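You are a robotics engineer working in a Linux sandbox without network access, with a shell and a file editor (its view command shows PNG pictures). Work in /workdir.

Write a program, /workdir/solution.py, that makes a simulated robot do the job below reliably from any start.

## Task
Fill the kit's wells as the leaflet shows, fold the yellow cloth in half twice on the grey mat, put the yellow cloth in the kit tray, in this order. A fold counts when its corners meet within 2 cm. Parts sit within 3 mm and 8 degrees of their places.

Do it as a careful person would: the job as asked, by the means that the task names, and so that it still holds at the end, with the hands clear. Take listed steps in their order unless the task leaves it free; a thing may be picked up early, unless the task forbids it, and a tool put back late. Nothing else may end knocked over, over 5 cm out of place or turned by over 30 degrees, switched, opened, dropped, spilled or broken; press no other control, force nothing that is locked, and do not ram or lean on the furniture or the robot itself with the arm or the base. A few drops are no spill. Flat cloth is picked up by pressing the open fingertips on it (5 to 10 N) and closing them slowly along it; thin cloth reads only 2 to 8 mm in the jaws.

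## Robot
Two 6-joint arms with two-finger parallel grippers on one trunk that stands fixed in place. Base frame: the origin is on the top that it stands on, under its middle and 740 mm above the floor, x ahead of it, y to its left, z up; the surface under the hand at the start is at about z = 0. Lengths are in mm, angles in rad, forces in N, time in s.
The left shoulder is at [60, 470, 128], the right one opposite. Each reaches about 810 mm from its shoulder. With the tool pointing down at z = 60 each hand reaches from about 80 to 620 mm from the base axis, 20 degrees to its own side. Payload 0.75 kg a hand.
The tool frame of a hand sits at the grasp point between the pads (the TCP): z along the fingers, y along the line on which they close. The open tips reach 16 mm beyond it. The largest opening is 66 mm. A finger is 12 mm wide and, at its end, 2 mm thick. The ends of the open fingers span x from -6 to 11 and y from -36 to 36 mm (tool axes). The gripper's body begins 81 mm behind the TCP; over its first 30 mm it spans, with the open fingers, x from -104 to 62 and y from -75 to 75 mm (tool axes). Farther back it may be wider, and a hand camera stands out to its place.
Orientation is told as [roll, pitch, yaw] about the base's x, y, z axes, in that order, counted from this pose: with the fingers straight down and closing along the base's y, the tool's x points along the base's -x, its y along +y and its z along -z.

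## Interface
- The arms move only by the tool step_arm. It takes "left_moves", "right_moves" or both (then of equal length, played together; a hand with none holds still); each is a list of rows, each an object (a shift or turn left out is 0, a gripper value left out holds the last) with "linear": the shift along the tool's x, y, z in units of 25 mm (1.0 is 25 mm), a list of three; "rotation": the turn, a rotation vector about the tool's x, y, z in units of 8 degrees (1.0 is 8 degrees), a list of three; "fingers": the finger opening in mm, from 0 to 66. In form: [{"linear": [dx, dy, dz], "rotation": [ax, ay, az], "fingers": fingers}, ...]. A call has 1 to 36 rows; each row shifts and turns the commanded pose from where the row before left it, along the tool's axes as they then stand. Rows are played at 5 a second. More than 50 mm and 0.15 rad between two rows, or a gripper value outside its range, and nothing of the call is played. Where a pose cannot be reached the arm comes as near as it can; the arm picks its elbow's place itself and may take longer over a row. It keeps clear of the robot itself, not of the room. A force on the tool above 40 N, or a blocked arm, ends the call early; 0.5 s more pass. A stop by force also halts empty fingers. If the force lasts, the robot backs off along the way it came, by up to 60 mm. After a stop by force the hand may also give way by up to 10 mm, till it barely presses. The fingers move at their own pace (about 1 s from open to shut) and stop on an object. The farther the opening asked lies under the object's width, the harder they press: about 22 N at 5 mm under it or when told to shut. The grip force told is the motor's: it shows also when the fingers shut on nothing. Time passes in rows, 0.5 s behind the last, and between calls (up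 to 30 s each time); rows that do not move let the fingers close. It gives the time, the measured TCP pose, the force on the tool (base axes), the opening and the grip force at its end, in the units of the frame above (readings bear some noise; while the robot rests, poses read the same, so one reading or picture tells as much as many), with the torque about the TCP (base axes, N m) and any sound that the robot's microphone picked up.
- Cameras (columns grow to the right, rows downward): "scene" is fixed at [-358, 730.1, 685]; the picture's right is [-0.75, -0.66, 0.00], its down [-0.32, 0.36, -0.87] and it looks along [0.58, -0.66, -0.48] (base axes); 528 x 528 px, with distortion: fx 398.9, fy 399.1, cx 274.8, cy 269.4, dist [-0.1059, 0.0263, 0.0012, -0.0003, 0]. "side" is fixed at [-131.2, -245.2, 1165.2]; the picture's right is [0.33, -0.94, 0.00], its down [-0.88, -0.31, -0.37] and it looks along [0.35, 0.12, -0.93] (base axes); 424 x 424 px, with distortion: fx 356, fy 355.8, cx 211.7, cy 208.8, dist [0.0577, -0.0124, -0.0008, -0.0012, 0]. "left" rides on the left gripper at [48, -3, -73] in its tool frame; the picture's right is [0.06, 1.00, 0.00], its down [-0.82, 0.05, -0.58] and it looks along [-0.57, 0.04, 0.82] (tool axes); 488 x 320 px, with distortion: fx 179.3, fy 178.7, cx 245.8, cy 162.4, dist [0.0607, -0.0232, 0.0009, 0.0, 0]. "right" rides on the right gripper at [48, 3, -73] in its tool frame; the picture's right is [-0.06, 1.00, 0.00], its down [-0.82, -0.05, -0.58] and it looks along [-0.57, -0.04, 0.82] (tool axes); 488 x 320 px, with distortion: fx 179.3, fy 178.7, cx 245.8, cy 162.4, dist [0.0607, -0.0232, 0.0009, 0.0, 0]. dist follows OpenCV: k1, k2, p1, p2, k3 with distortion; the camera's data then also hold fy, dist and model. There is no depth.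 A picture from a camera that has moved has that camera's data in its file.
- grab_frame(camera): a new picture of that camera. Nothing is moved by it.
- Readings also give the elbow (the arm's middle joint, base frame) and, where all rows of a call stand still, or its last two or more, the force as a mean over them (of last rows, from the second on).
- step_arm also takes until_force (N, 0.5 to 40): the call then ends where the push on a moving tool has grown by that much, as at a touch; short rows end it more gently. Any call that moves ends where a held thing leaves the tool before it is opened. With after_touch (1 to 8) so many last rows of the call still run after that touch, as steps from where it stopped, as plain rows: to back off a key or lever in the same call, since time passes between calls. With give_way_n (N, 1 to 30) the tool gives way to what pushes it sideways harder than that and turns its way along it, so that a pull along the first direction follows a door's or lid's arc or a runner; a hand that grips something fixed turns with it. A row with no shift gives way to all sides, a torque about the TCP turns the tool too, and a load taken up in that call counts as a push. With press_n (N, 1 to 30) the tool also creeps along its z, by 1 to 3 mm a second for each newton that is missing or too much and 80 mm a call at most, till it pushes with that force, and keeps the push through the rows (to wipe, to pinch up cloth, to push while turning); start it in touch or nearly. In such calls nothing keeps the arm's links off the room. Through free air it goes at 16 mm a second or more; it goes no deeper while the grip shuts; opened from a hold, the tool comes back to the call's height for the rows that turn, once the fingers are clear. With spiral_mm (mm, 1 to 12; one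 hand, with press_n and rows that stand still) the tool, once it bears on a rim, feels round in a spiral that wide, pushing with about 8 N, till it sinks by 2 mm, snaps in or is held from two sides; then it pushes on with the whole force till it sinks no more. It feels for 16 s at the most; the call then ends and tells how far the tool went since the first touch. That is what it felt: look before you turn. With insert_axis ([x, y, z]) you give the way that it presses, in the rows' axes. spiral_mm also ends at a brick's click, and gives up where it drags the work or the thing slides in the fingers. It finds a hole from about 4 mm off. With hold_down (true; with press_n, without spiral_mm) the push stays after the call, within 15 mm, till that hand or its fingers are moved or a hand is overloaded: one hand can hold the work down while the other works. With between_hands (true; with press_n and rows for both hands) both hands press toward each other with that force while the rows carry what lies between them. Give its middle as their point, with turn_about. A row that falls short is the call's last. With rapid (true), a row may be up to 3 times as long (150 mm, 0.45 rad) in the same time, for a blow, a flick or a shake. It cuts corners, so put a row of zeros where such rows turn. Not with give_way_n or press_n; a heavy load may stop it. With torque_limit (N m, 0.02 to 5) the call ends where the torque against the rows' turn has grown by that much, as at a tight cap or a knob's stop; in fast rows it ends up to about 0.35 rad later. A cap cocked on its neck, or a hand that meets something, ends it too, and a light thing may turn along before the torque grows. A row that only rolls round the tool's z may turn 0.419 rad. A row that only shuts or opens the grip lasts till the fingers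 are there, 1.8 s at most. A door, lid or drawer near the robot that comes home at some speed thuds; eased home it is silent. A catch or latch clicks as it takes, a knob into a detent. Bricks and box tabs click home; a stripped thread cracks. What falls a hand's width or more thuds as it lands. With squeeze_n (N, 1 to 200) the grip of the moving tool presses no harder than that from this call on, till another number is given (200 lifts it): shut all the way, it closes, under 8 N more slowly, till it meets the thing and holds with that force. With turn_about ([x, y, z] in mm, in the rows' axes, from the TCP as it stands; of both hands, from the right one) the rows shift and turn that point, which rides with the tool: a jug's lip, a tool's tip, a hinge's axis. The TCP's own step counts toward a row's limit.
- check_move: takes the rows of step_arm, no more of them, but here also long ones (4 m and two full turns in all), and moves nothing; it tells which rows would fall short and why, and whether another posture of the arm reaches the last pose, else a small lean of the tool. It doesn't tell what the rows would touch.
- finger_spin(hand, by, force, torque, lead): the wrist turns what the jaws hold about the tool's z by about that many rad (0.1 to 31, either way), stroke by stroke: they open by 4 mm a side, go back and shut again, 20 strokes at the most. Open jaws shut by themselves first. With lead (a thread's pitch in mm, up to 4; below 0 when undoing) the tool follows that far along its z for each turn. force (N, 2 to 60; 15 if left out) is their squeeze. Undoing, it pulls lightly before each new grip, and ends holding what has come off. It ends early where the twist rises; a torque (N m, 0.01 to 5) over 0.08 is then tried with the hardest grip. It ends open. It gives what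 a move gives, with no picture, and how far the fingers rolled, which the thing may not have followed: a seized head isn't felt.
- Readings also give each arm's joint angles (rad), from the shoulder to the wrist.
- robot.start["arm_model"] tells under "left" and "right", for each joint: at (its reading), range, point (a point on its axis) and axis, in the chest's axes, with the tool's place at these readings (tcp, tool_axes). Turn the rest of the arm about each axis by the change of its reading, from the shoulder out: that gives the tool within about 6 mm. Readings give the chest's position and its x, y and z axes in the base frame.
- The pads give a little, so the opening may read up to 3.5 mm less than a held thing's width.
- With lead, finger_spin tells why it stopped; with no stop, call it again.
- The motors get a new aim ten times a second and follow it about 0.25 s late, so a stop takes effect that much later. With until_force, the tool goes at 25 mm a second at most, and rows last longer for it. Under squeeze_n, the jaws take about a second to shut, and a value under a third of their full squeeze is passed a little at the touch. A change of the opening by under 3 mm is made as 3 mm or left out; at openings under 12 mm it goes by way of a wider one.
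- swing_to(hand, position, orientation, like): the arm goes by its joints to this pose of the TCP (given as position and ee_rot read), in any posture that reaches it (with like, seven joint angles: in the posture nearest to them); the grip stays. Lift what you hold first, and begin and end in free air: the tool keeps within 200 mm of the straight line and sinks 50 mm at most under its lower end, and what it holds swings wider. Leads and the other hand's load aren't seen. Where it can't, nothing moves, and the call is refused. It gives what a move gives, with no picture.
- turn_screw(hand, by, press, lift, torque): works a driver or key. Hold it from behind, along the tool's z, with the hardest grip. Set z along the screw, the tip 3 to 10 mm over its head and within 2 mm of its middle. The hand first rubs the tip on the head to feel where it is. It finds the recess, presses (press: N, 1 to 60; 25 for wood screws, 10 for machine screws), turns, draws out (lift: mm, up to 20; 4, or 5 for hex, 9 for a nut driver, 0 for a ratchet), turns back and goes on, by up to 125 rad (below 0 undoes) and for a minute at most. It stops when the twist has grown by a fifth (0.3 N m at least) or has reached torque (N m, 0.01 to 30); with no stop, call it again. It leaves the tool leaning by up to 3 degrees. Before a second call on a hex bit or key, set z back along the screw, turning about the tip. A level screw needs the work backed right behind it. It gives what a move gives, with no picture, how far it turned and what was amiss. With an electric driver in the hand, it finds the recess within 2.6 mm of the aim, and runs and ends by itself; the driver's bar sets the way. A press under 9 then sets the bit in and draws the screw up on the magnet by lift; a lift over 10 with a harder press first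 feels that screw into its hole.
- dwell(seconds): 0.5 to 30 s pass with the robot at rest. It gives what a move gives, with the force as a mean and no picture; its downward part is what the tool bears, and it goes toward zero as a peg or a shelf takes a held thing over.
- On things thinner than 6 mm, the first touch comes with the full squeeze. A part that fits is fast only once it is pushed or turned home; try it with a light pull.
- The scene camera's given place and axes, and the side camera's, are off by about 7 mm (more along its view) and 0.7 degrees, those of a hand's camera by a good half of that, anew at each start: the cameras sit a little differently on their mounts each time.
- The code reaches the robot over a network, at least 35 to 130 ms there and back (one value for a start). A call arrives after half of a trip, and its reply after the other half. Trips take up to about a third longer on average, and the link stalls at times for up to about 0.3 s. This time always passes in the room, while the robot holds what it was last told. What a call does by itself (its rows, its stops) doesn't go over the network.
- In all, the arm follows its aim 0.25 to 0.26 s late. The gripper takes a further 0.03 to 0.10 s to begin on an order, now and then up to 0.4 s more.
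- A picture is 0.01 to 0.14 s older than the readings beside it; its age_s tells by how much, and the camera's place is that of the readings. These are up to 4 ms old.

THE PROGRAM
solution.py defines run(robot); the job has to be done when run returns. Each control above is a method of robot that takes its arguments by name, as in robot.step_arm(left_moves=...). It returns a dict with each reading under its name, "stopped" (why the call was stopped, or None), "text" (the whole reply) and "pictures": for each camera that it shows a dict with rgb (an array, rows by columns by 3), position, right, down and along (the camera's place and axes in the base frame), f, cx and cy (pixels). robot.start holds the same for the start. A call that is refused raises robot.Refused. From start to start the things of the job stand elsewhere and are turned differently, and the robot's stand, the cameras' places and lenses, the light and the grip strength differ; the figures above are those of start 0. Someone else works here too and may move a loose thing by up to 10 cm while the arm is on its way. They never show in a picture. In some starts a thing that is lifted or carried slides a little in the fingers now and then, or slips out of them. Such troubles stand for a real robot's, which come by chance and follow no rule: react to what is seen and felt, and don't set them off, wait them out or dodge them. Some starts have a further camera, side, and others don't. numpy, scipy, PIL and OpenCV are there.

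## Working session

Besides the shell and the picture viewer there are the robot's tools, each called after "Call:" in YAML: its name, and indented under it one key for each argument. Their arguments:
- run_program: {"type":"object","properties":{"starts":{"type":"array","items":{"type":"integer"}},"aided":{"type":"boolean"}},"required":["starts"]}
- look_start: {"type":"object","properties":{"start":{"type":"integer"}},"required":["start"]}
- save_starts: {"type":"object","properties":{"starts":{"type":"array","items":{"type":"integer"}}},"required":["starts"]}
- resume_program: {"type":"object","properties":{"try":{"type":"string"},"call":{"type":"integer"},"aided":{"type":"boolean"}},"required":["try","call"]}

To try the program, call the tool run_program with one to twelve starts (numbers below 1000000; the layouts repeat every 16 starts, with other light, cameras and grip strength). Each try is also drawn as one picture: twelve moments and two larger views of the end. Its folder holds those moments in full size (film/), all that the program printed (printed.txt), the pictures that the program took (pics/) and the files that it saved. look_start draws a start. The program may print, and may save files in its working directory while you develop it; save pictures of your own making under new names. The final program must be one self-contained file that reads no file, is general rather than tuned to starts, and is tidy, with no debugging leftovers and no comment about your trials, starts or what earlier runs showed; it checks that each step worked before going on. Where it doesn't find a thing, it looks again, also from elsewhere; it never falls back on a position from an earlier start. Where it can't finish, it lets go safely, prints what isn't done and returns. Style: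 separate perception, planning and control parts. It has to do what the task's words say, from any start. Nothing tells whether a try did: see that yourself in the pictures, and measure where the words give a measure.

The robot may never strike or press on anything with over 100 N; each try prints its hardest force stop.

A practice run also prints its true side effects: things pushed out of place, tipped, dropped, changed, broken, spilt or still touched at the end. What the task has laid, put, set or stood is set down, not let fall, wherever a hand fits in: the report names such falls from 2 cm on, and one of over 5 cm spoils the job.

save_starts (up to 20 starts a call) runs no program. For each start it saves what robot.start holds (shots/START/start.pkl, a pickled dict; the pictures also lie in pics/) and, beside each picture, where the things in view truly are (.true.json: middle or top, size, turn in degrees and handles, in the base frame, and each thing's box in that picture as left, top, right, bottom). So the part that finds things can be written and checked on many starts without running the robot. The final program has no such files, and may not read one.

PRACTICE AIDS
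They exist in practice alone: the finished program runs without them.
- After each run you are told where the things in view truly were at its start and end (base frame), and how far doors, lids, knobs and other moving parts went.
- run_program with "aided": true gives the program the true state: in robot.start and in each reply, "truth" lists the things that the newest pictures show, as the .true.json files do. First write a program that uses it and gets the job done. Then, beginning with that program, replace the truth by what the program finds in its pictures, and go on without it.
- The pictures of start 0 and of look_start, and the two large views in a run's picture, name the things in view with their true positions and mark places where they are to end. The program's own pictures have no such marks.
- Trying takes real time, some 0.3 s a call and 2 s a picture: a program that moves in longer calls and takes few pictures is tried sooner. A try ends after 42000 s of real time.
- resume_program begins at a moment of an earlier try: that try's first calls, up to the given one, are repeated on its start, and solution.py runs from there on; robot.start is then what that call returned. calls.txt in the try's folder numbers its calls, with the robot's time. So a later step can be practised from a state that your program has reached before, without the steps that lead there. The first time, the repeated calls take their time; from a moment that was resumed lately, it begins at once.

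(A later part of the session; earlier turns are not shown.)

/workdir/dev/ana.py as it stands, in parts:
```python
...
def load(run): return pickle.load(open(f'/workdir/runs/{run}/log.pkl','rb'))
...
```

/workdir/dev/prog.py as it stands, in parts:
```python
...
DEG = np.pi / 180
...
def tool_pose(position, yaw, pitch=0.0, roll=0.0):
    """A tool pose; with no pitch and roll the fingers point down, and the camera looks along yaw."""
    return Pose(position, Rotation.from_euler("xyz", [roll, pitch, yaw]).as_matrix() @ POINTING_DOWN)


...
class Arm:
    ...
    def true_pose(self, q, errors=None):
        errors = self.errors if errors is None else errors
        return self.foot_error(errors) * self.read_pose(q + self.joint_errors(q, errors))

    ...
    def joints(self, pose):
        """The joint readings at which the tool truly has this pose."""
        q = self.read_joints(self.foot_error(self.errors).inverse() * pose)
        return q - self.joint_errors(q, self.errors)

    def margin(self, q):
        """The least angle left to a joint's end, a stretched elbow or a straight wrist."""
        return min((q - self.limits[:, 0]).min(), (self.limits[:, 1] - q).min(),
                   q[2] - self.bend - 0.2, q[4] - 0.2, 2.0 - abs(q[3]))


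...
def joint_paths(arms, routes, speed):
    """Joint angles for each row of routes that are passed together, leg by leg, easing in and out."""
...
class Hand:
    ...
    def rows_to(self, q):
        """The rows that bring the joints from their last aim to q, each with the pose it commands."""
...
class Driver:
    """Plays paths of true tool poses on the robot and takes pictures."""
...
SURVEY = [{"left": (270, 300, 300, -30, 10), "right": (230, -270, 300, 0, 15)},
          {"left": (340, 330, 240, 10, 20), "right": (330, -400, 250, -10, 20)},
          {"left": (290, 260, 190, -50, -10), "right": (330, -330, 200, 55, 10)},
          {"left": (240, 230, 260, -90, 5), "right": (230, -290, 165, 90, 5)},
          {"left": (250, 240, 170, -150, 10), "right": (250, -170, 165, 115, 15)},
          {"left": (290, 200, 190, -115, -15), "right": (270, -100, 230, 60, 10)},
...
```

```bash
cd /workdir && cat src/10_geometry.py src/20_parts.py src/30_views.py
```

```text
"""Fill the cleaning kit's wells, fold the yellow cloth twice and lay it in the kit tray.

The file has five parts: geometry and the known shapes, perception, planning, control, and the job
that ties them together.  Lengths are in mm, angles in rad unless a name says otherwise.
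"""
import itertools
from dataclasses import dataclass, field

import cv2
import numpy as np
from scipy.ndimage import map_coordinates
from scipy.spatial.transform import Rotation

# ======================================================================================
# Geometry and known shapes
# ======================================================================================

X, Y, Z = np.eye(3)
DEG = np.pi / 180
POINTING_DOWN = np.diag([-1.0, 1.0, -1.0])


class Unfinished(Exception):
    """A step of the job could not be done."""


def rotation(vector):
    return cv2.Rodrigues(np.asarray(vector, float))[0]


def rotation_vector(matrix):
    return Rotation.from_matrix(matrix).as_rotvec()


def norm(vectors):
    return np.linalg.norm(vectors, axis=-1)


def unit(vectors):
    vectors = np.asarray(vectors, float)
    return vectors / np.maximum(norm(vectors), 1e-9)[..., None]


def wrap(angle):
    return (angle + np.pi) % (2 * np.pi) - np.pi


def heading(angle):
    """Level unit vectors at these angles from the x axis."""
    return np.stack([np.cos(angle), np.sin(angle), np.zeros_like(angle, float)], -1)


def bearing(vector):
    return np.arctan2(vector[1], vector[0])


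def at_height(point, z):
    return np.array([point[0], point[1], z], float)


def grid(*axes):
    return np.array(list(itertools.product(*axes)), float)


class Pose:
    """A rigid placement; calling it maps points from its own frame to the outer one."""

    def __init__(self, p=(0, 0, 0), R=np.eye(3)):
        self.p, self.R = np.array(p, float), np.array(R, float)

    def __call__(self, points):
        return np.asarray(points, float) @ self.R.T + self.p

    def __mul__(self, other):
        return Pose(self(other.p), self.R @ other.R)

    def inverse(self):
        return Pose(-self.R.T @ self.p, self.R.T)

    def shifted(self, shift):
        return Pose(self.p + shift, self.R)

    def nudged(self, twist):
        """Shifted by twist[:3] and turned about its own origin by twist[3:]."""
        return Pose(self.p + twist[:3], rotation(twist[3:]) @ self.R)

    @property
    def yaw(self):
        return bearing(self.R[:, 0])


def placed(x, y, yaw):
    """The pose of a thing that stands on the table."""
    return Pose([x, y, 0], rotation(yaw * Z))


def tool_pose(position, yaw, pitch=0.0, roll=0.0):
    """A tool pose; with no pitch and roll the fingers point down, and the camera looks along yaw."""
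    return Pose(position, Rotation.from_euler("xyz", [roll, pitch, yaw]).as_matrix() @ POINTING_DOWN)


def robust_fit(residuals, start, prior, spread, scale, rounds=5):
    """Gauss-Newton fit that plays down residuals beyond scale; prior and spread hold each unknown."""
    x = np.array(start, float)
    for _ in range(rounds):
        r = residuals(x)
        jacobian = np.array([residuals(x + step) - r for step in np.diag(spread * 1e-3)]).T * 1e3
        weight = 1 / (scale ** 2 + r ** 2) / 4
        hessian = jacobian.T @ (jacobian * weight[:, None]) + np.eye(len(x))
        x = x - spread * np.linalg.solve(hessian, jacobian.T @ (weight * r) + (x - prior) / spread)
    return x


class Arm:
    """Kinematics of one arm, and the errors by which its true pose differs from the one read.

    The errors are six joint offsets, two bends under the arm's weight, the shift and tilt of its
    foot and the shift and turn of the hand's camera.
    """

    ERROR_SPREAD = np.r_[np.array([1.5, 1, 1, 3, 2, 3, 0.5, 0.5]) * DEG, 3, 3, 2, 0.2 * DEG, 0.2 * DEG,
                         4, 4, 4, np.full(3, 0.4 * DEG)]

    def __init__(self, model, chest):
        joints = [0, 1, 3, 4, 5, 6]
        shoulder, elbow, wrist = np.array(model["point"])[[1, 3, 5]]
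        self.shoulder = shoulder + chest
        self.upper, self.fore = norm(elbow - shoulder), norm(wrist - elbow)
        self.hand = norm(model["tcp"] - wrist)
        outward = np.cross(model["axis"][1], Z)
        self.bend = np.arctan2((elbow - shoulder) @ outward, (elbow - shoulder)[2]) - model["at"][1]
        self.limits = np.array(model["range"])[joints]
        self.errors = np.zeros(len(self.ERROR_SPREAD))
        self.mount = None

    def elbow_and_wrist(self, q):
        outward = heading(q[0])
        upper, fore = q[1] + self.bend, q[1] + q[2]
        elbow = self.shoulder + self.upper * (np.sin(upper) * outward + np.cos(upper) * Z)
        return elbow, elbow + self.fore * (np.sin(fore) * outward + np.cos(fore) * Z)

    def read_pose(self, q):
        """The tool pose that the robot tells at these joint angles."""
        R = (rotation(q[0] * Z) @ rotation((q[1] + q[2]) * Y)
             @ rotation(q[3] * Z) @ rotation(q[4] * Y) @ rotation(q[5] * Z))
        return Pose(self.elbow_and_wrist(q)[1] + self.hand * R[:, 2], R)

    def read_joints(self, pose):
        """Inverse of read_pose, elbow up and wrist bent down; the arm is stretched if too short."""
        wrist = pose.p - self.hand * pose.R[:, 2] - self.shoulder
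        reach = norm(wrist)
        cosines = np.array([self.upper ** 2 + reach ** 2 - self.fore ** 2, self.fore ** 2 + reach ** 2 - self.upper ** 2])
        raised, lowered = np.arccos(np.clip(cosines / (2 * reach * np.array([self.upper, self.fore])), -1, 1))
        waist, slope = bearing(wrist), np.arccos(wrist[2] / reach)
        shoulder, fore = slope - raised - self.bend, slope + lowered
        W = (rotation(waist * Z) @ rotation(fore * Y)).T @ pose.R
        return np.array([waist, shoulder, fore - shoulder, np.arctan2(W[1, 2], W[0, 2]),
                         np.arccos(np.clip(W[2, 2], -1, 1)), np.arctan2(W[2, 1], -W[2, 0])])

    def levers(self, q):
        """How far the arm's weight hangs out from the shoulder and from the elbow, about 0 to 1."""
        fore = np.sin(q[1] + q[2])
        return np.array([0.6 * np.sin(q[1] + self.bend) + 0.4 * fore, fore])

    def joint_errors(self, q, errors):
        return errors[:6] + np.r_[0, errors[6:8] * (self.levers(q) - [0.5, 0.9]), 0, 0, 0]

    def foot_error(self, errors):
        tilt = rotation([errors[11], errors[12], 0])
        return Pose(errors[8:11] + self.shoulder - tilt @ self.shoulder, tilt)

    def true_pose(self, q, errors=None):
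        errors = self.errors if errors is None else errors
        return self.foot_error(errors) * self.read_pose(q + self.joint_errors(q, errors))

    def true_mount(self, errors=None):
        """The hand camera's pose in the tool frame."""
        return self.mount.nudged((self.errors if errors is None else errors)[13:])

    def joints(self, pose):
        """The joint readings at which the tool truly has this pose."""
        q = self.read_joints(self.foot_error(self.errors).inverse() * pose)
        return q - self.joint_errors(q, self.errors)

    def margin(self, q):
        """The least angle left to a joint's end, a stretched elbow or a straight wrist."""
        return min((q - self.limits[:, 0]).min(), (self.limits[:, 1] - q).min(),
                   q[2] - self.bend - 0.2, q[4] - 0.2, 2.0 - abs(q[3]))


# A finger's cross-sections in the tool frame: z, least x, greatest x, thickness beyond the opening.
FINGER_SECTIONS = [(16, -1, 9, 2), (-10, -10, 17, 12), (-40, -20, 34, 24), (-70, -20, 30, 24)]
TIP = np.array([4.0, 0.0, 16.0])
FULL_GAP = 66.0

TRAY_RIM = np.array([134.3, 128.0, 30.0])
TRAY_FOOT = np.array([130.3, 123.5, 0.0])
TRAY_FLOOR = 4.0
FOAM_FRONT, FOAM_TOP = 66.6, 27.5
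WELLS_X = 101.4
MAT_HALF = np.array([305.0, 455.0, 0.0])
LEAFLET_HALF = np.array([96.5, 210.0, 0.0])
LEAFLET_HEIGHT = 265.0
CLOTH_SIDE = 300.0


def finger_points(gap, side):
    return np.array([[x, side * (gap / 2 + y), z] for z, low, high, thick in FINGER_SECTIONS
                     for x in (low, high) for y in (0, thick)], float)


@dataclass(eq=False)
class Part:
    """A round part of the kit and its well."""
    name: str
    well_y: float
    well_radius: float


# In the order of the leaflet's steps.
PARTS = [Part("swab tube", -57.7, 13.73), Part("air blower", -9.6, 19.85), Part("dust brush", -99.5, 11.16),
         Part("spray bottle", 98.7, 17.28), Part("putty jar", 45.5, 22.95)]


# ======================================================================================
# Perception: pictures
# ======================================================================================

class View:
    """A picture with its lens and the best known pose of its camera."""

    def __init__(self, picture):
        self.rgb = np.asarray(picture["rgb"], np.float32)
        self.focal = np.array([picture["f"], picture.get("fy", picture["f"])], float)
        self.centre = np.array([picture["cx"], picture["cy"]], float)
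        self.distortion = np.array(picture.get("dist", np.zeros(5)), float)
        axes = Rotation.from_matrix(np.array([picture["right"], picture["down"], picture["along"]]).T)
        self.pose = self.read_pose = Pose(picture["position"], axes.as_matrix())
        self.hidden = np.zeros(self.rgb.shape[:2], np.uint8)
        self.hand = self.joints = self.gap = None
        self._colours = {}

    def project(self, points, pose=None):
        """Pixels of points; those behind the camera land far outside the picture."""
        local = (pose or self.pose).inverse()(points)
        depth = np.maximum(local[..., 2], 1e-3)
        x, y = local[..., 0] / depth, local[..., 1] / depth
        k1, k2, p1, p2, k3 = self.distortion
        bx, by = np.clip(x, -2, 2), np.clip(y, -2, 2)
        r2 = np.minimum(x * x + y * y, 3.2)
        gain = 1 + r2 * (k1 + r2 * (k2 + r2 * k3))
        return self.centre + self.focal * np.stack([x * gain + 2 * p1 * bx * by + p2 * (r2 + 2 * bx * bx),
                                                    y * gain + p1 * (r2 + 2 * by * by) + 2 * p2 * bx * by], -1)

    def rays(self, pixels):
        scaled = (np.asarray(pixels, float).reshape(-1, 1, 2) - self.centre) / self.focal
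        flat = cv2.undistortPoints(scaled, np.eye(3), self.distortion)[:, 0]
        return unit(np.c_[flat, np.ones(len(flat))] @ self.pose.R.T)

    def hide(self, points, pose=None, border=3):
        """Marks the outline of a convex thing as hiding what lies behind it."""
        pixels = np.clip(self.project(points, pose), -3000, 3000).astype(np.int32)
        hull = cv2.convexHull(pixels)
        cv2.fillConvexPoly(self.hidden, hull, 1)
        cv2.polylines(self.hidden, [hull], True, 1, 2 * border)

    def hide_fingers(self, mount, border=3):
        for side in (1, -1):
            self.hide(finger_points(self.gap, side), mount, border)

    def lookup(self, image, pixels):
        """The image's values at these pixels, and whether each is in the picture and not hidden."""
        height, width = self.hidden.shape
        u, v = np.rint(np.clip(pixels[..., 0], 0, width - 1)).astype(int), np.rint(np.clip(pixels[..., 1], 0, height - 1)).astype(int)
        seen = (u > 0) & (u < width - 1) & (v > 0) & (v < height - 1) & (self.hidden[v, u] == 0)
        return image[v, u], seen

    @property
    def balanced(self):
        """The picture with its colour cast and brightness taken out, the grey mat being 1."""
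        if "balanced" not in self._colours:
            colours, seen = self.lookup(self.rgb, self.project(grid(range(0, 440, 15), range(-500, 380, 15), [0])))
            grey = seen & (np.ptp(colours, axis=1) < 0.25 * colours.max(1)) & (colours.mean(1) > 70)
            mat = np.median(colours[grey], 0) if grey.sum() > 20 else np.array([135, 135, 145])
            self._colours["balanced"] = (self.rgb / mat).astype(np.float32)
        return self._colours["balanced"]

    def colour(self, name):
        """A map from -1 to 1 of how much each pixel is of the named colour; "not blue" and such work too."""
        if name.startswith("not "):
            return -self.colour(name[4:])
        if name not in self._colours:
            r, g, b = np.moveaxis(cv2.GaussianBlur(self.balanced, (0, 0), 0.7), -1, 0)
            light = (r + g + b) / 3
            tests = COLOURS[name](r / (light + 0.1), g / (light + 0.1), b / (light + 0.1), light)
            self._colours[name] = np.clip(np.min(tests, 0) / 0.08, -1, 1).astype(np.float32)
        return self._colours[name]


# Each colour is a list of tests that must be positive, on the shares of r, g and b and on the lightness.
COLOURS = {
    "blue": lambda r, g, b, light: [b - r - 0.33, g - r - 0.08, light - 0.3],
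    "wood": lambda r, g, b, light: [r - b - 0.22, 0.7 - (r - b), light - 0.75],
    "mat": lambda r, g, b, light: [0.16 - abs(r - b), 0.16 - abs(g - b), light - 0.62, 1.28 - light],
    "white": lambda r, g, b, light: [0.3 - abs(r - b), light - 1.28],
    "dark": lambda r, g, b, light: [0.3 - abs(r - b), 0.58 - light],
    "yellow": lambda r, g, b, light: [g - b - 0.45, 0.42 - (r - g), r - g + 0.1],
    "orange": lambda r, g, b, light: [r - g - 0.45, g - b - 0.15],
    "red": lambda r, g, b, light: [r - g - 0.55, 0.2 - (g - b)],
    "green": lambda r, g, b, light: [g - r - 0.35, g - b - 0.05],
    "purple": lambda r, g, b, light: [b - g - 0.28, r - g - 0.05],
}


def likeness(view, template, place):
    """How well a view agrees with a template, a list of (colour, points), for each of many places.

    place maps the template's points to an array of places by points by 3.
    """
    total = 0
    for colour, points in template:
        values, seen = view.lookup(view.colour(colour), view.project(place(points)))
        total = total + (values * seen).sum(-1)
    return total


def likeness_on_table(views, template, places):
    """The same summed over views, for places given as rows of x, y and yaw."""
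    forward = heading(places[:, 2])[:, None]
    left, origin = np.cross(Z, forward), (places * [1, 1, 0])[:, None]
    spread = {id(p): origin + p[:, :1] * forward + p[:, 1:2] * left + p[:, 2:] * Z for _, p in template}
    return sum(likeness(view, template, lambda points: spread[id(points)]) for view in views)


def search_table(views, template, xs, ys, yaws):
    """The best place of a template on a grid, then on a finer grid round it."""
    places = grid(xs, ys, yaws)
    best = places[likeness_on_table(views, template, places).argmax()]
    steps = [axis[1] - axis[0] if len(axis) > 1 else 0 for axis in (xs, ys, yaws)]
    places = best + grid(*[np.linspace(-step, step, 9 if step else 1) for step in steps])
    scores = likeness_on_table(views, template, places)
    return placed(*places[scores >= scores.max() - 0.02 * abs(scores.max())].mean(0))


@dataclass
class Edge:
    """Points on an edge of a thing, each with the edge's direction and a direction out of the thing."""
    points: np.ndarray
    along: np.ndarray
    outward: np.ndarray

    @staticmethod
    def line(start, end, outward, count):
        points = np.linspace(start, end, count)
        return Edge(points, np.tile(unit(points[-1] - points[0]), (count, 1)), np.tile(outward, (count, 1)))

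    @staticmethod
    def circle(centre, radius, angles):
        outward = heading(angles)
        return Edge(centre + radius * outward, np.cross(Z, outward), outward)

    @staticmethod
    def joined(edges):
        return Edge(*(np.concatenate([getattr(e, name) for e in edges]) for name in ("points", "along", "outward")))


@dataclass
class Sighting:
    """Where a view shows the points of an edge; only the offset across the edge is known."""
    points: np.ndarray
    pixels: np.ndarray
    across: np.ndarray

    def misses(self, view, camera):
        """Offsets in pixels, were the camera at this pose in the edge's own frame."""
        return ((view.project(self.points, camera) - self.pixels) * self.across).sum(1)

    @staticmethod
    def joined(sightings):
        return Sighting(*(np.concatenate([getattr(s, name) for s in sightings]) for name in ("points", "pixels", "across")))


def sight(view, camera, edge, image, reach, least_step, use_hidden=False):
    """Finds, within reach pixels of each point of an edge, where the image falls most steeply outward.

    In an image with several channels any change of colour counts.
    """
    pixels = view.project(edge.points, camera)
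    seen = view.lookup(view.hidden, pixels)[1] | use_hidden
    edge, pixels = Edge(edge.points[seen], edge.along[seen], edge.outward[seen]), pixels[seen]
    along = unit(view.project(edge.points + 0.1 * edge.along, camera) - pixels)
    across = along[:, ::-1] * [-1, 1]
    across *= np.sign(((view.project(edge.points + 0.1 * edge.outward, camera) - pixels) * across).sum(1))[:, None]
    offsets = np.arange(-reach - 0.75, reach + 0.76, 0.25)
    spots = (pixels[:, None, None] + offsets[:, None, None] * across[:, None, None]
             + np.array([-1, 0, 1])[:, None] * along[:, None, None])
    profile = np.stack([map_coordinates(channel, [spots[..., 1], spots[..., 0]], order=1, mode="nearest").mean(2)
                        for channel in np.moveaxis(np.atleast_3d(image), -1, 0)], -1)
    step, offsets = profile[:, :-6] - profile[:, 6:], offsets[3:-3]
    step = step[..., 0] if image.ndim == 2 else norm(step)
    peak, height = step.argmax(1), step.max(1)
    weight = np.maximum(step - height[:, None] / 2, 0) * (abs(offsets - offsets[peak, None]) < 1.6) + 1e-9
    found = pixels + across * (weight @ offsets / weight.sum(1))[:, None]
    good = (height > least_step) & (peak > 0) & (peak < len(offsets) - 1) & (view.lookup(view.hidden, found)[1] | use_hidden)
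    return Sighting(edge.points[good], found[good], across[good])
```

```bash
cd /workdir && cat src/35_scene.py src/50_paths.py
```

```text
# ======================================================================================
# Perception: tray, mat and leaflet, and the arms' calibration on them
# ======================================================================================

def outline(half, count):
    """Points round a level rectangle of these half sides, at the height half[2]."""
    run = np.linspace(-0.85, 0.85, count)
    return np.concatenate([grid([-1, 1], run, [1]), grid(run, [-1, 1], [1])]) * half


TRAY_TEMPLATE = [("blue", np.r_[grid(np.linspace(-120, 50, 4), [-112, -60, 60, 112], [15]), grid([-120, 50], [-20, 20], [15])]),
                 ("dark", grid([78, 124], np.linspace(-112, 112, 6), [FOAM_TOP])),
                 ("not blue", outline(TRAY_RIM + [16, 16, -15], 5))]
MAT_TEMPLATE = [("not wood", outline(MAT_HALF - [12, 12, 0], 12)), ("wood", outline(MAT_HALF + [12, 12, 0], 12))]


def leaflet_face(up, across):
    """Points in the plane of the leaflet's front, by share of its height and by y."""
    spots = grid(up, across)
    return np.c_[LEAFLET_HALF[0] * (spots[:, 0] - 1), spots[:, 1], LEAFLET_HEIGHT * spots[:, 0]]


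LEAFLET_TEMPLATE = [("white", np.r_[leaflet_face([0.03, 0.86], np.linspace(-200, 200, 9)),
                                    leaflet_face(np.linspace(0.1, 0.8, 6), [-204, 204])]),
                    ("not white", np.r_[grid([-LEAFLET_HALF[0] - 9], np.linspace(-200, 200, 12), [0]),
                                        leaflet_face(np.linspace(0.03, 0.3, 5), [-222, 222])])]


def tray_edges(eye):
    """The tray's edges that show from a point in its frame: those out of blue, and those out of black."""
    blue, black = [], []
    for axis, run in ((X, 112 * Y), (Y, 116 * X)):
        for outward in (axis, -axis):
            beyond = eye @ outward - TRAY_RIM @ axis
            if abs(beyond - 10) > 30:
                size = TRAY_RIM if beyond < 0 else TRAY_FOOT
                middle = (outward + Z) * size
                blue.append(Edge.line(middle - run, middle + run, outward, 24))
    middle = np.array([FOAM_FRONT, 0, FOAM_TOP if eye[0] > FOAM_FRONT else TRAY_FLOOR])
    blue.append(Edge.line(middle - 100 * Y, middle + 100 * Y, X, 24))
    angles = np.linspace(0, 2 * np.pi, 20, endpoint=False)
    for part in PARTS:
        centre = np.array([WELLS_X, part.well_y, FOAM_TOP])
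        rim = centre + part.well_radius * heading(angles)
        on_floor = rim + (rim - eye) * (FOAM_TOP - TRAY_FLOOR) / (eye[2] - FOAM_TOP)
        beyond = norm((on_floor - centre)[:, :2]) - part.well_radius
        blue.append(Edge.circle(centre, part.well_radius, angles[beyond < -2.5]))
        black.append(Edge.circle(centre, part.well_radius, angles[beyond > 3.5]))
    return Edge.joined(blue), Edge.joined(black)


def sight_tray(view, camera, reach):
    blue, black = tray_edges(camera.p)
    return Sighting.joined([sight(view, camera, blue, view.rgb[..., 2] - view.rgb[..., 0], reach, 12),
                            sight(view, camera, black, -view.rgb.mean(2), min(reach, 3), 6)])


def sight_mat(view, camera, reach):
    edges = [Edge.line(outward * MAT_HALF - 0.95 * run * MAT_HALF, outward * MAT_HALF + 0.95 * run * MAT_HALF, outward, 40)
             for outward, run in ((X, Y), (-X, Y), (Y, X), (-Y, X))]
    return sight(view, camera, Edge.joined(edges), view.rgb[..., 2] - view.rgb[..., 0], reach, 14)


def finger_edges(gap):
    edges = []
    for side in (1, -1):
        near, far, back, outer, flank = np.array([[9.1, 0, 16], [-0.9, 0, 16], [-15.1, 3.3, -30], [9.1, 1.5, 16], [14.8, 10.8, -10]]) * [1, side, 1] + side * gap / 2 * Y
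        for start, end, outward, count in ((near, far, Z, 6), (far, back, -X, 12), (outer, flank, X + side * Y, 12)):
            edges.append(Edge.line(start + 0.15 * (end - start), end - 0.15 * (end - start), outward, count))
    return Edge.joined(edges)


def sight_fingers(views, mount):
    """The open fingers' outline in the median of a hand's views, where all else is blurred away."""
    view, grey = views[0], np.median([v.rgb.mean(2) for v in views], 0)
    edge = finger_edges(view.gap)
    shifts = grid(*[range(-12, 13)] * 3)
    inside, outside = (view.lookup(np.minimum(grey, 110), view.project(edge.points + sign * 1.5 * edge.outward - shifts[:, None], mount))[0]
                       for sign in (-1, 1))
    twist, spread = np.r_[shifts[(outside - inside).sum(1).argmax()], 0, 0, 0], Arm.ERROR_SPREAD[13:]
    for reach in (5, 2.5):
        found = sight(view, mount.nudged(twist), edge, -grey, reach, 12, use_hidden=True)
        twist = robust_fit(lambda x: found.misses(view, mount.nudged(x)), twist, 0, spread, reach / 10)
    return found, twist


@dataclass
class Scene:
    """What is known of the things on the table."""
    tray: Pose = None
    mat: Pose = None
    leaflet: Pose = None
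    parts: dict = field(default_factory=dict)


def turned_onto_landmarks(view, scene):
    """The view's pose, turned by up to some degrees so that tray and mat lie where it shows them."""
    template = ([(colour, scene.tray(points)) for colour, points in TRAY_TEMPLATE]
                + [(colour, scene.mat(points)) for colour, points in MAT_TEMPLATE])
    turns = grid(*[np.arange(-7, 7.1, 1) * DEG] * 3)
    matrices = Rotation.from_rotvec(turns).as_matrix()
    scores = likeness(view, template, lambda points: (points - view.pose.p) @ matrices + view.pose.p)
    scores = scores - 0.15 * (norm(turns) / DEG) ** 2
    return view.pose.nudged(np.r_[0, 0, 0, turns[scores > scores.max() - 1.5].mean(0)])


def calibrate(arms, views):
    """Finds tray and mat in the hands' views, and the arms' errors with which all views agree.

    Sets each arm's errors and each view's pose, and gives the scene and the typical miss in pixels.
    """
    fingers = {}
    for hand, arm in arms.items():
        own = [view for view in views if view.hand == hand]
        found, arm.errors[13:] = sight_fingers(own, arm.mount)
        fingers[hand] = own[0], found
        for view in own:
            view.hide_fingers(arm.true_mount())
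            view.pose = arm.true_pose(view.joints) * arm.true_mount()
    scene = Scene(tray=search_table(views[::2], TRAY_TEMPLATE, np.arange(0, 420, 30), np.arange(-420, 330, 30), np.arange(-180, 180, 15) * DEG),
                  mat=search_table(views, MAT_TEMPLATE, np.arange(120, 420, 15), np.arange(-220, 100, 15), np.arange(-12, 13, 4) * DEG))
    count = len(Arm.ERROR_SPREAD)
    spread = np.r_[np.tile(Arm.ERROR_SPREAD, len(arms)), 50, 50, 0.2, 50, 50, 0.2]
    landmarks = np.r_[scene.tray.p[:2], scene.tray.yaw, scene.mat.p[:2], scene.mat.yaw]
    prior = np.r_[np.zeros(count * len(arms)), landmarks]
    x = np.concatenate([arm.errors for arm in arms.values()] + [landmarks])

    def unpack(x):
        return dict(zip(arms, x[:-6].reshape(-1, count))), placed(*x[-6:-3]), placed(*x[-3:])

    def camera(view, errors):
        arm = arms[view.hand]
        return arm.true_pose(view.joints, errors[view.hand]) * arm.true_mount(errors[view.hand])

    def misses(x):
        errors, tray, mat = unpack(x)
        result = [2 * found.misses(view, arms[hand].true_mount(errors[hand])) for hand, (view, found) in fingers.items()]
        for view, on_tray, on_mat in sightings:
            pose = camera(view, errors)
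            result += [on_tray.misses(view, tray.inverse() * pose), on_mat.misses(view, mat.inverse() * pose)]
        return np.concatenate(result)

    for view in views:
        view.pose = turned_onto_landmarks(view, scene)
    for reach in (10, 6, 3):
        sightings = [(view, sight_tray(view, scene.tray.inverse() * view.pose, reach),
                      sight_mat(view, scene.mat.inverse() * view.pose, reach)) for view in views]
        x = robust_fit(misses, x, prior, spread, reach / 6, rounds=3)
        errors, scene.tray, scene.mat = unpack(x)
        for view in views:
            view.pose = camera(view, errors)
    for hand, arm in arms.items():
        arm.errors = errors[hand]
    scene.leaflet = search_table(views, LEAFLET_TEMPLATE, np.arange(380, 640, 12), np.arange(-320, 240, 16), np.arange(-15, 16, 5) * DEG)
    return scene, np.median(abs(misses(x)))


# ======================================================================================
# Planning: paths
# ======================================================================================

def between(arm, start, end):
    """A function that gives the poses on the straight way from start (0) to end (1), and the turn on it.

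    The tool spins about its own axis the way round that the wrist allows.
    """
    swing = np.cross(start.R[:, 2], end.R[:, 2])
    swing = unit(swing) * np.arctan2(norm(swing), start.R[:, 2] @ end.R[:, 2])
    spin = rotation_vector((rotation(swing) @ start.R).T @ end.R)[2]
    first, last = arm.joints(start), arm.joints(end)
    allowed = (last[5] - first[5]) - (last[0] - first[0])
    spin += 2 * np.pi * np.round((allowed - spin) / (2 * np.pi))

    def pose(share):
        return Pose(start.p + share * (end.p - start.p), rotation(share * swing) @ start.R @ rotation(share * spin * Z))
    return pose, np.hypot(norm(swing), spin)


def nearest_on_path(poses, point):
    """The pose on the lines through these poses that lies nearest to a point."""
    options = []
    for start, end in zip(poses, poses[1:]):
        line = end.p - start.p
        share = np.clip((point - start.p) @ line / max(line @ line, 1e-9), 0, 1)
        options.append(Pose(start.p + share * line, start.R @ rotation(share * rotation_vector(start.R.T @ end.R))))
    return min(options, key=lambda pose: norm(pose.p - point))


def joint_paths(arms, routes, speed):
    """Joint angles for each row of routes that are passed together, leg by leg, easing in and out."""
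    count = max(len(route) for route in routes.values())
    routes = {name: route + route[-1:] * (count - len(route)) for name, route in routes.items()}
    legs, rows = [], []
    for index in range(count - 1):
        ways = {name: between(arms[name], *route[index:index + 2]) for name, route in routes.items()}
        length = max(norm(route[index + 1].p - route[index].p) for route in routes.values())
        legs.append({name: way[0] for name, way in ways.items()})
        rows.append(max(length / min(speed / 5, 42), max(way[1] for way in ways.values()) / 0.12, 1e-6))
    ends = np.r_[0, np.cumsum(rows)]
    pace = np.ones(int(np.ceil(ends[-1])) + (ends[-1] > 1))
    pace[[0, -1]] = 0.5
    paths = {name: [] for name in routes}
    for time in np.cumsum(pace) / pace.sum() * ends[-1]:
        index = min(np.searchsorted(ends, time) - 1, count - 2)
        for name, path in paths.items():
            path.append(arms[name].joints(legs[index][name]((time - ends[index]) / rows[index])))
    return paths
```

```bash
cd /workdir && cat src/60_control.py src/80_job.py dev/harness.py dev/build.py solution.py
```

```text
# ======================================================================================
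# Control: moving the hands
# ======================================================================================

ROW_SHIFT, ROW_TURN, MOST_ROWS = 25.0, 8 * DEG, 36


class Hand:
    """One arm as it is driven: where it is, and what it has been told.

    The joints stop short of their aim by their friction and hang below it by the arm's weight, so
    the pose that is commanded leads the wanted one by both.
    """

    PLAY = np.array([4.5, 8, 8, 0.5, 1, 5]) * 1e-3

    def __init__(self, name, start):
        self.name = name
        self.arm = Arm(start["arm_model"][name], np.array(start["chest position"]))
        self.take(start)
        self.arm.mount = self.read.inverse() * View(start["pictures"][name]).read_pose
        self.command = self.read
        self.lead, self.bias = np.zeros(6), np.zeros(6)
        self.aim = self.joints

    def take(self, reply):
        roll, pitch, yaw = reply[self.name + "_ee_rot"]
        self.read = tool_pose(reply[self.name + "_position"], yaw, pitch, roll)
        self.joints = self.arm.read_joints(self.read)
        self.gap = reply[self.name + "_finger_gap"]
        self.force = np.array(reply[self.name + "_wrist_force"])

    @property
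    def pose(self):
        """Where the tool truly is."""
        return self.arm.true_pose(self.joints)

    @property
    def goal(self):
        """Where the tool was last meant to be."""
        return self.arm.true_pose(self.aim)

    def sag(self, q):
        return np.array([0, 0.002 + 0.018 * self.arm.levers(q)[0], 0.010, 0, 0, 0])

    def rows_to(self, q):
        """The rows that bring the joints from their last aim to q, each with the pose it commands."""
        self.lead = np.clip(self.lead + 5 * (q - self.aim), -self.PLAY, self.PLAY)
        self.aim = q
        target = self.arm.read_pose(q + self.lead + self.bias - self.sag(q))
        step = self.command.inverse() * target
        self.command = target
        return {"linear": (step.p / ROW_SHIFT).tolist(), "rotation": (rotation_vector(step.R) / ROW_TURN).tolist()}

    def accept(self):
        """Takes the place where the joints have come to rest as their aim, without moving them."""
        self.bias = self.arm.read_joints(self.command) - self.joints - self.lead + self.sag(self.joints)
        self.aim = self.joints


class Driver:
    """Plays paths of true tool poses on the robot and takes pictures."""

    def __init__(self, robot):
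        self.robot = robot
        self.hands = {name: Hand(name, robot.start) for name in ("left", "right")}
        self.arms = {name: hand.arm for name, hand in self.hands.items()}
        self.fixed_cameras = [name for name in robot.start["pictures"] if name not in self.hands]

    def take(self, reply):
        for hand in self.hands.values():
            hand.take(reply)
        return reply

    def look(self, camera):
        view = View(self.robot.grab_frame(camera=camera)["pictures"][camera])
        if camera in self.hands:
            hand = self.hands[camera]
            view.hand, view.gap = camera, hand.gap
            view.joints = hand.arm.read_joints(view.read_pose * hand.arm.mount.inverse())
            view.pose = hand.arm.true_pose(view.joints) * hand.arm.true_mount()
        return view

    def synchronise(self, name):
        """Makes the commanded pose known again, by a swing to where the hand is."""
        hand = self.hands[name]
        hand.lead, hand.bias, hand.aim = np.zeros(6), np.zeros(6), hand.joints
        hand.command = hand.arm.read_pose(hand.joints - hand.sag(hand.joints))
        angles = Rotation.from_matrix(hand.command.R @ POINTING_DOWN).as_euler("xyz")
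        self.take(self.robot.swing_to(hand=name, position=hand.command.p.tolist(), orientation=angles.tolist()))

    def play(self, paths, gaps=None, **options):
        """Plays lists of joint angles, one for each row, and gives why that was stopped, if it was.

        gaps gives a hand's opening, or a list of openings for the rows.
        """
        count = max(len(path) for path in paths.values())
        for first in range(0, count, MOST_ROWS):
            moves, commanded = {}, {}
            for name, path in paths.items():
                hand, rows = self.hands[name], []
                commanded[name] = [hand.command]
                for index in range(first, min(first + MOST_ROWS, count)):
                    rows.append(hand.rows_to(path[min(index, len(path) - 1)]))
                    commanded[name].append(hand.command)
                    if gaps and name in gaps:
                        openings = np.atleast_1d(gaps[name])
                        rows[-1]["fingers"] = float(np.clip(openings[min(index, len(openings) - 1)], 0, FULL_GAP))
                moves[name + "_moves"] = rows
            reply = self.take(self.robot.step_arm(**moves, **options))
            if reply["stopped"]:
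                for name in paths:
                    hand = self.hands[name]
                    hand.command = nearest_on_path(commanded[name], hand.read.p)
                    hand.lead, hand.aim = np.zeros(6), hand.joints
                return reply["stopped"]
        return None

    def move(self, routes, speed=200.0, gaps=None, rest=0, **options):
        """Moves hands together along straight lines through poses, and waits rest rows."""
        routes = {name: [self.hands[name].goal] + (route if isinstance(route, list) else [route]) for name, route in routes.items()}
        paths = joint_paths(self.arms, routes, speed)
        return self.play({name: path + path[-1:] * rest for name, path in paths.items()}, gaps, **options)

    def settle(self, goals, tolerance=0.6, tries=4):
        """Corrects hands that stand free near their goals till the fingertips are within tolerance."""
        for _ in range(tries):
            for name in goals:
                self.hands[name].accept()
            off = {name: goal for name, goal in goals.items() if norm(self.hands[name].pose(TIP) - goal(TIP)) > tolerance}
            if not off:
                return
            self.move(off, speed=20)


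# ======================================================================================
# The job
# ======================================================================================

# Poses from which the hands look the table over, high above all on it: x, y, z, yaw and pitch in degrees.
SURVEY = [{"left": (270, 300, 300, -30, 10), "right": (230, -270, 300, 0, 15)},
          {"left": (340, 330, 240, 10, 20), "right": (330, -400, 250, -10, 20)},
          {"left": (290, 260, 190, -50, -10), "right": (330, -330, 200, 55, 10)},
          {"left": (240, 230, 260, -90, 5), "right": (230, -290, 165, 90, 5)},
          {"left": (250, 240, 170, -150, 10), "right": (250, -170, 165, 115, 15)},
          {"left": (290, 200, 190, -115, -15), "right": (270, -100, 230, 60, 10)},
          {"left": (280, 70, 170, -95, -10), "right": (230, -230, 165, 30, 15)},
          {"left": (170, 70, 200, -60, -5), "right": (190, -300, 190, -15, -15)}]


def survey(driver):
    """Looks the table over with both hands and calibrates them; gives the scene and the views."""
    for name in driver.hands:
        driver.synchronise(name)
    driver.move({name: Pose(at_height(hand.pose.p - 30 * X, max(hand.pose.p[2], 280)), hand.pose.R) for name, hand in driver.hands.items()},
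                gaps=dict.fromkeys(driver.hands, FULL_GAP))
    views, mounts = [], {name: [] for name in driver.hands}
    for stop in SURVEY:
        driver.move({name: tool_pose(spot[:3], spot[3] * DEG, spot[4] * DEG) for name, spot in stop.items()}, rest=1)
        for name in stop:
            views.append(driver.look(name))
            mounts[name].append(driver.hands[name].read.inverse() * views[-1].read_pose)
    for name, arm in driver.arms.items():
        arm.mount = Pose(np.mean([m.p for m in mounts[name]], 0), Rotation.from_matrix([m.R for m in mounts[name]]).mean().as_matrix())
    for view in views:
        arm = driver.arms[view.hand]
        view.joints = arm.read_joints(view.read_pose * arm.mount.inverse())
    scene, miss = calibrate(driver.arms, views)
    return scene, views, miss
import sys,pickle,time,traceback,shutil
sys.path.insert(0,'/workdir/dev')
import numpy as np
import prog as P
np.set_printoptions(precision=1,suppress=True,linewidth=200)
class Proxy:
    """records every call; keeps the truth; say() writes to log.txt"""
    def __init__(s,robot):
        s._r=robot; s.start=robot.start; s.Refused=robot.Refused; s.calls=[]; s.truth={}; s.t0=time.time(); s.time=0; s.f=open('log.txt','w'); s.keep={}; s.n=0
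        s._note('start',{},robot.start); shutil.copy('/workdir/dev/prog.py','prog_used.py')
    def _note(s,name,kw,r):
        for t in r.get('truth',[]) or []:
            if 'centre' in t and not(t['name']=='leaflet' and t['centre'][1]>500): s.truth[t['name']]=t
        s.time=r.get('time',s.time); s.last=r
        s.calls.append(dict(name=name,kw=kw,reply=dict(r),truth=dict(s.truth),time=s.time))
    def __getattr__(s,name):
        if name.startswith('_'): raise AttributeError(name)
        def call(**kw):
            r=getattr(s._r,name)(**kw); s.n+=1; s._note(name,kw,r)
            if r.get('stopped') and 'until_force' not in kw: s.say('STOP',r['stopped'][:150])
            return r
        return call
    def say(s,*a): print(f'[{s.n} {s.time:.0f}s]',*a,file=s.f,flush=True)
    def corners(s): return np.array(s.truth['yellow cloth']['own_corners'])
    def save(s): pickle.dump(dict(calls=s.calls,keep=s.keep),open('log.pkl','wb')); s.say('real',round(time.time()-s.t0))
def wrap(body):
    def run(robot):
        r=Proxy(robot)
        try: body(r)
        except BaseException: r.say(traceback.format_exc()); print(traceback.format_exc()[-300:])
        finally: r.save()
    return run
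import glob
open('/workdir/dev/prog.py','w').write(''.join(open(f).read() for f in sorted(glob.glob('/workdir/src/*.py'))))
import sys; sys.path.insert(0,'/workdir/dev')
from harness import *
from prog import *
def body(r):
    d=Driver(r); t=time.time()
    scene,views,miss=survey(d)
    r.say('miss',round(miss,2),'tray',scene.tray.p,round(scene.tray.yaw/DEG,2),'mat',scene.mat.p,round(scene.mat.yaw/DEG,2),'leaflet',scene.leaflet.p,round(scene.leaflet.yaw/DEG,1),r.truth.get('leaflet',{}).get('centre'),r.truth.get('leaflet',{}).get('yaw'))
    for h,a in d.arms.items(): r.say(h,a.errors[:8]/DEG,a.errors[8:11],a.errors[11:13]/DEG,a.errors[13:16],a.errors[16:]/DEG)
    r.keep['arms']=d.arms; r.keep['scene']=scene; V=r.keep['views']=[]
    d.move({'left':tool_pose([280,300,200],-60*DEG)})
    h=d.hands['right']
    for part in PARTS:
        c=np.array(r.truth[part.name]['centre']); yaw=bearing(c-h.arm.shoulder)*.5
        for z,back,pitch in((170,0,0),(150,50,-10)):
            g=tool_pose(at_height(c-back*heading(yaw)-max(0,c[0]-370)*X,z),yaw,pitch*DEG)
            if h.arm.margin(h.arm.joints(g))<.05: continue
            d.move({'right':g}); e0=h.pose.p-g.p; n=r.n; d.settle({'right':g}); r.say('err',e0,h.pose.p-g.p,r.n-n)
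            V.append((part.name,c,d.look('right')))
    d.move({'right':tool_pose([250,-300,200],60*DEG)})
    h=d.hands['left']
    for p in([330,300],[330,200],[130,290]):
        g=tool_pose(p+[35],-60*DEG); d.move({'left':[g.shifted(60*Z),g]},gaps={'left':20}); d.settle({'left':g})
        s=d.move({'left':g.shifted(-35*Z)},speed=15,until_force=5); r.say('touch',h.pose(TIP),h.force)
        d.move({'left':g.shifted(60*Z)}); r.say('after',h.pose.p-g.shifted(60*Z).p)
run=wrap(body)
```

```bash
cd /workdir && sed -i 's/^def wrap(body):/def harnessed(body):/' dev/harness.py && sed -i 's/^run=wrap(body)/run=harnessed(body)/' solution.py && python3 dev/build.py && python3 - <<'E'
import sys; sys.path.insert(0,'/workdir/dev')
import pickle, numpy as np
from prog import *
st=pickle.load(open('/workdir/shots/2/start.pkl','rb'))
print(st.keys())
class R:
    start=st
d=Driver(R())
for n,h in d.hands.items():
    print(n,h.joints,st[n+'_joint angles'],h.arm.mount.p)
    for stop in SURVEY:
        s=stop[n]; g=tool_pose(s[:3],s[3]*DEG,s[4]*DEG); q=h.arm.joints(g); print(np.round(q,2),round(h.arm.margin(q),2), np.round(h.arm.true_pose(q).p-g.p,2))
p=joint_paths(d.arms,{n:[h.pose,tool_pose(SURVEY[0][n][:3],0.3)] for n,h in d.hands.items()},200)
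print([len(v) for v in p.values()])
print([d.hands['left'].rows_to(q) for q in p['left']])
E
```

```text
dict_keys(['stopped', 'text', 'time', 'left_position', 'left_ee_rot', 'left_wrist_force', 'left_wrist_torque', 'left_finger_gap', 'left_gripper_force', 'left_joint angles', 'left_elbow', 'right_position', 'right_ee_rot', 'right_wrist_force', 'right_wrist_torque', 'right_finger_gap', 'right_gripper_force', 'right_joint angles', 'right_elbow', 'chest position', 'chest axes', 'pictures', 'arm_model'])
left [ 2.03850210e-03 -5.19032829e-02  1.45728574e+00  1.09528955e-03
  1.75520589e+00  4.23861461e-03] [-0.002, -0.051, 0.0, 1.456, -0.002, 1.756, -0.005] [ 46.58866784  -2.61746538 -72.93068561]
[-0.66 -0.16  1.52 -0.03  1.95 -0.15] 0.24 [0. 0. 0.]
[-0.35  0.04  1.53 -0.18  1.88 -0.56] 0.32 [ 0. -0. -0.]
[-0.72 -0.26  1.99 -0.03  1.24  0.16] 0.96 [0. 0. 0.]
[-0.96 -0.15  1.63  0.05  1.73  0.62] 0.47 [-0.  0. -0.]
[-1.   -0.19  1.99  0.18  1.34  1.58] 0.86 [-0.  0.  0.]
[-0.72 -0.06  1.8  -0.26  1.34  1.33] 0.86 [ 0.  0. -0.]
[-1.02  0.24  1.45 -0.11  1.3   0.66] 0.9 [ 0. -0.  0.]
[-1.31  0.13  1.5   0.02  1.42 -0.27] 0.78 [ 0. -0.  0.]
right [ 3.07691338e-02 -2.47685617e-01  1.64219688e+00 -1.50411020e-03
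  1.76413465e+00  3.04757258e-02] [0.03, -0.248, 0.0, 1.641, 0.0, 1.766, 0.03] [ 47.6444351    3.05439249 -72.80685744]
[ 0.73 -0.18  1.55  0.19  1.96  0.79] 0.24 [-0.  0. -0.]
[ 0.17 -0.06  1.61  0.12  1.92  0.37] 0.28 [-0. -0. -0.]
[ 0.53 -0.07  1.76 -0.07  1.61 -0.43] 0.59 [ 0.  0. -0.]
[ 0.86 -0.3   2.1  -0.06  1.41 -0.7 ] 0.79 [ 0.  0. -0.]
[ 1.12  0.11  1.67 -0.2   1.53 -0.86] 0.67 [-0. -0.  0.]
[1.05 0.37 1.07 0.   1.88 0.01] 0.32 [-0. -0.  0.]
[ 0.89 -0.03  1.84  0.09  1.57  0.36] 0.63 [-0. -0.  0.]
[ 1.16 -0.52  2.21 -0.26  1.42  1.46] 0.78 [ 0.  0. -0.]
[7, 7]
[{'linear': [0.5223815065267127, -0.6282197856116568, -0.31627251336452444], 'rotation': [0.012283426251494542, -0.16336188935178142, -0.1831650315088294]}, {'linear': [0.8836688544354411, -1.103445046741481, -0.11046280150177382], 'rotation': [0.013070808042034435, -0.0014409310815343371, -0.3604023944157726]}, {'linear': [0.921608304063825, -1.0588683684873716, -0.1130469600823244], 'rotation': [0.015624915308886723, -0.014261745314790481, -0.36041809154447746]}, {'linear': [0.9726509922086529, -1.0106834852093312, -0.11719953514297003], 'rotation': [0.016556201622991738, -0.012598226890548606, -0.36045808601929374]}, {'linear': [1.0161996784766256, -0.954078710312499, -0.12131386520037267], 'rotation': [0.011691494121970744, -0.015261871212729915, -0.3620207771366612]}, {'linear': [1.026499076989296, -0.9525976425620797, -0.25945588405049874], 'rotation': [0.07962483614484137, -0.06195521910052624, -0.36062985180073215]}, {'linear': [0.5237750061786778, -0.47772647149098246, -0.06554661031813566], 'rotation': [0.010523299095533697, 0.0011072696944176683, -0.18045545689728926]}]
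```

Call:
run_program:
  starts: [2]
  aided: true

```text
start 2: the program ran to its end; ended at 103 s after 103 calls; force stops 0; side effects: none; picture: runs/008_start2/film.png
truly, at the start (base frame, mm): swab tube middle [318.0, -190.0, 42.0], turned 9.0 degrees; air blower middle [322.0, -406.0, 49.0], turned 173.0 degrees; dust brush middle [314.0, -60.0, 35.0], turned -148.0 degrees; spray bottle middle [508.0, -360.0, 51.0], turned 13.0 degrees; putty jar middle [343.0, -321.0, 23.0], turned -48.0 degrees; yellow cloth middle [225.0, 87.0, 22.0], its own corners [[141.0, 137.0, 5.0], [207.0, 84.0, 1.0], [187.0, 32.0, 9.0], [271.0, 189.0, 1.0]], 26% lying open; grey mat top [272.0, -70.0, 0.0], turned -90.0 degrees; kit tray top [93.0, -220.0, 4.0], turned -90.0 degrees; scrap tray middle [237.0, 685.0, 12.0], turned -90.0 degrees; kit tray middle [125.0, -220.0, 15.0], turned -90.0 degrees; leaflet middle [436.0, 860.0, 133.0], turned -90.0 degrees
truly, at the end (base frame, mm): swab tube middle [318.0, -190.0, 42.0], turned 9.0 degrees; air blower middle [322.0, -406.0, 49.0], turned 173.0 degrees; dust brush middle [314.0, -60.0, 35.0], turned -148.0 degrees; spray bottle middle [508.0, -360.0, 51.0], turned 13.0 degrees; putty jar middle [343.0, -321.0, 23.0], turned -48.0 degrees; yellow cloth middle [225.0, 87.0, 22.0], its own corners [[141.0, 137.0, 5.0], [207.0, 84.0, 1.0], [187.0, 32.0, 9.0], [271.0, 189.0, 1.0]], 26% lying open; grey mat top [272.0, -70.0, 0.0], turned -90.0 degrees; kit tray top [93.0, -220.0, 4.0], turned -90.0 degrees; kit tray middle [125.0, -220.0, 15.0], turned -90.0 degrees; new charging board middle [107.0, 700.0, 15.0], turned -90.0 degrees; scrap tray middle [237.0, 685.0, 12.0], turned -90.0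 degrees; leaflet middle [494.0, 34.0, 133.0], turned -93.0 degrees; parts board middle [107.0, 700.0, 7.0], turned -90.0 degrees
```

```bash
cd /workdir && cat runs/008_start2/log.txt
```

```text
[27 23s] miss 0.25 tray [ 120.2 -216.7    0. ] -0.64 mat [269.5 -71.7   0. ] -0.56 leaflet [491.   29.3   0. ] -2.9 [494.0, 34.0, 133.0] -93.0
[27 23s] left [-1.2 -0.5  1.3  1.  -2.7 -1.3  0.2  0.1] [-0.4 -3.3 -2.4] [-0.3 -0. ] [-0.3 -2.3 -4.1] [-0.2 -0.2 -0.1]
[27 23s] right [-0.1  0.6 -0.3 -1.3  2.3  2.3 -0.   0. ] [0.3 3.5 0.4] [0.  0.1] [ 2.8  0.8 -1.3] [-0.2 -0.5  0.3]
[32 35s] err [-0.1 -0.7 -0.7] [-0.3  0.1 -0.1] 3
[38 39s] err [ 0.8 -1.   1.1] [0.4 0.6 1.2] 4
[44 44s] err [1.5 1.1 0.2] [-0.2  0.8 -1.3] 4
[50 49s] err [-0.3 -0.2 -0.6] [ 0.3 -0.5  2.2] 4
[56 55s] err [-0.7 -2.9  2.7] [ 0.3 -0.6  0. ] 4
[62 59s] err [ 0.7 -0.7  2.8] [-0.6  0.1 -1.4] 4
[68 65s] err [-0.8  0.4 -0.6] [-0.1 -0.1  1.3] 4
[74 69s] err [-0.  -0.9  0.2] [-0.4  0.   0.1] 4
[77 71s] err [ 0.4 -0.7 -1. ] [-0.2  0.2 -0.4] 1
[83 76s] err [0.1 0.2 0.8] [0.1 0.2 1.7] 4
[91 86s] touch [329.5 302.7  -3.5] [-1.1 -0.4  0.2]
[92 87s] after [ 1.5 -0.1  5.3]
[95 93s] touch [328.8 203.8  -3. ] [-0.5 -0.5  1. ]
[96 94s] after [ 2.8 -0.3 -0.5]
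[102 102s] touch [127.5 293.7  -4. ] [-0.8  0.5  1.1]
[103 103s] after [-0.7 -3.5 -0.7]
[103 103s] real 260
```

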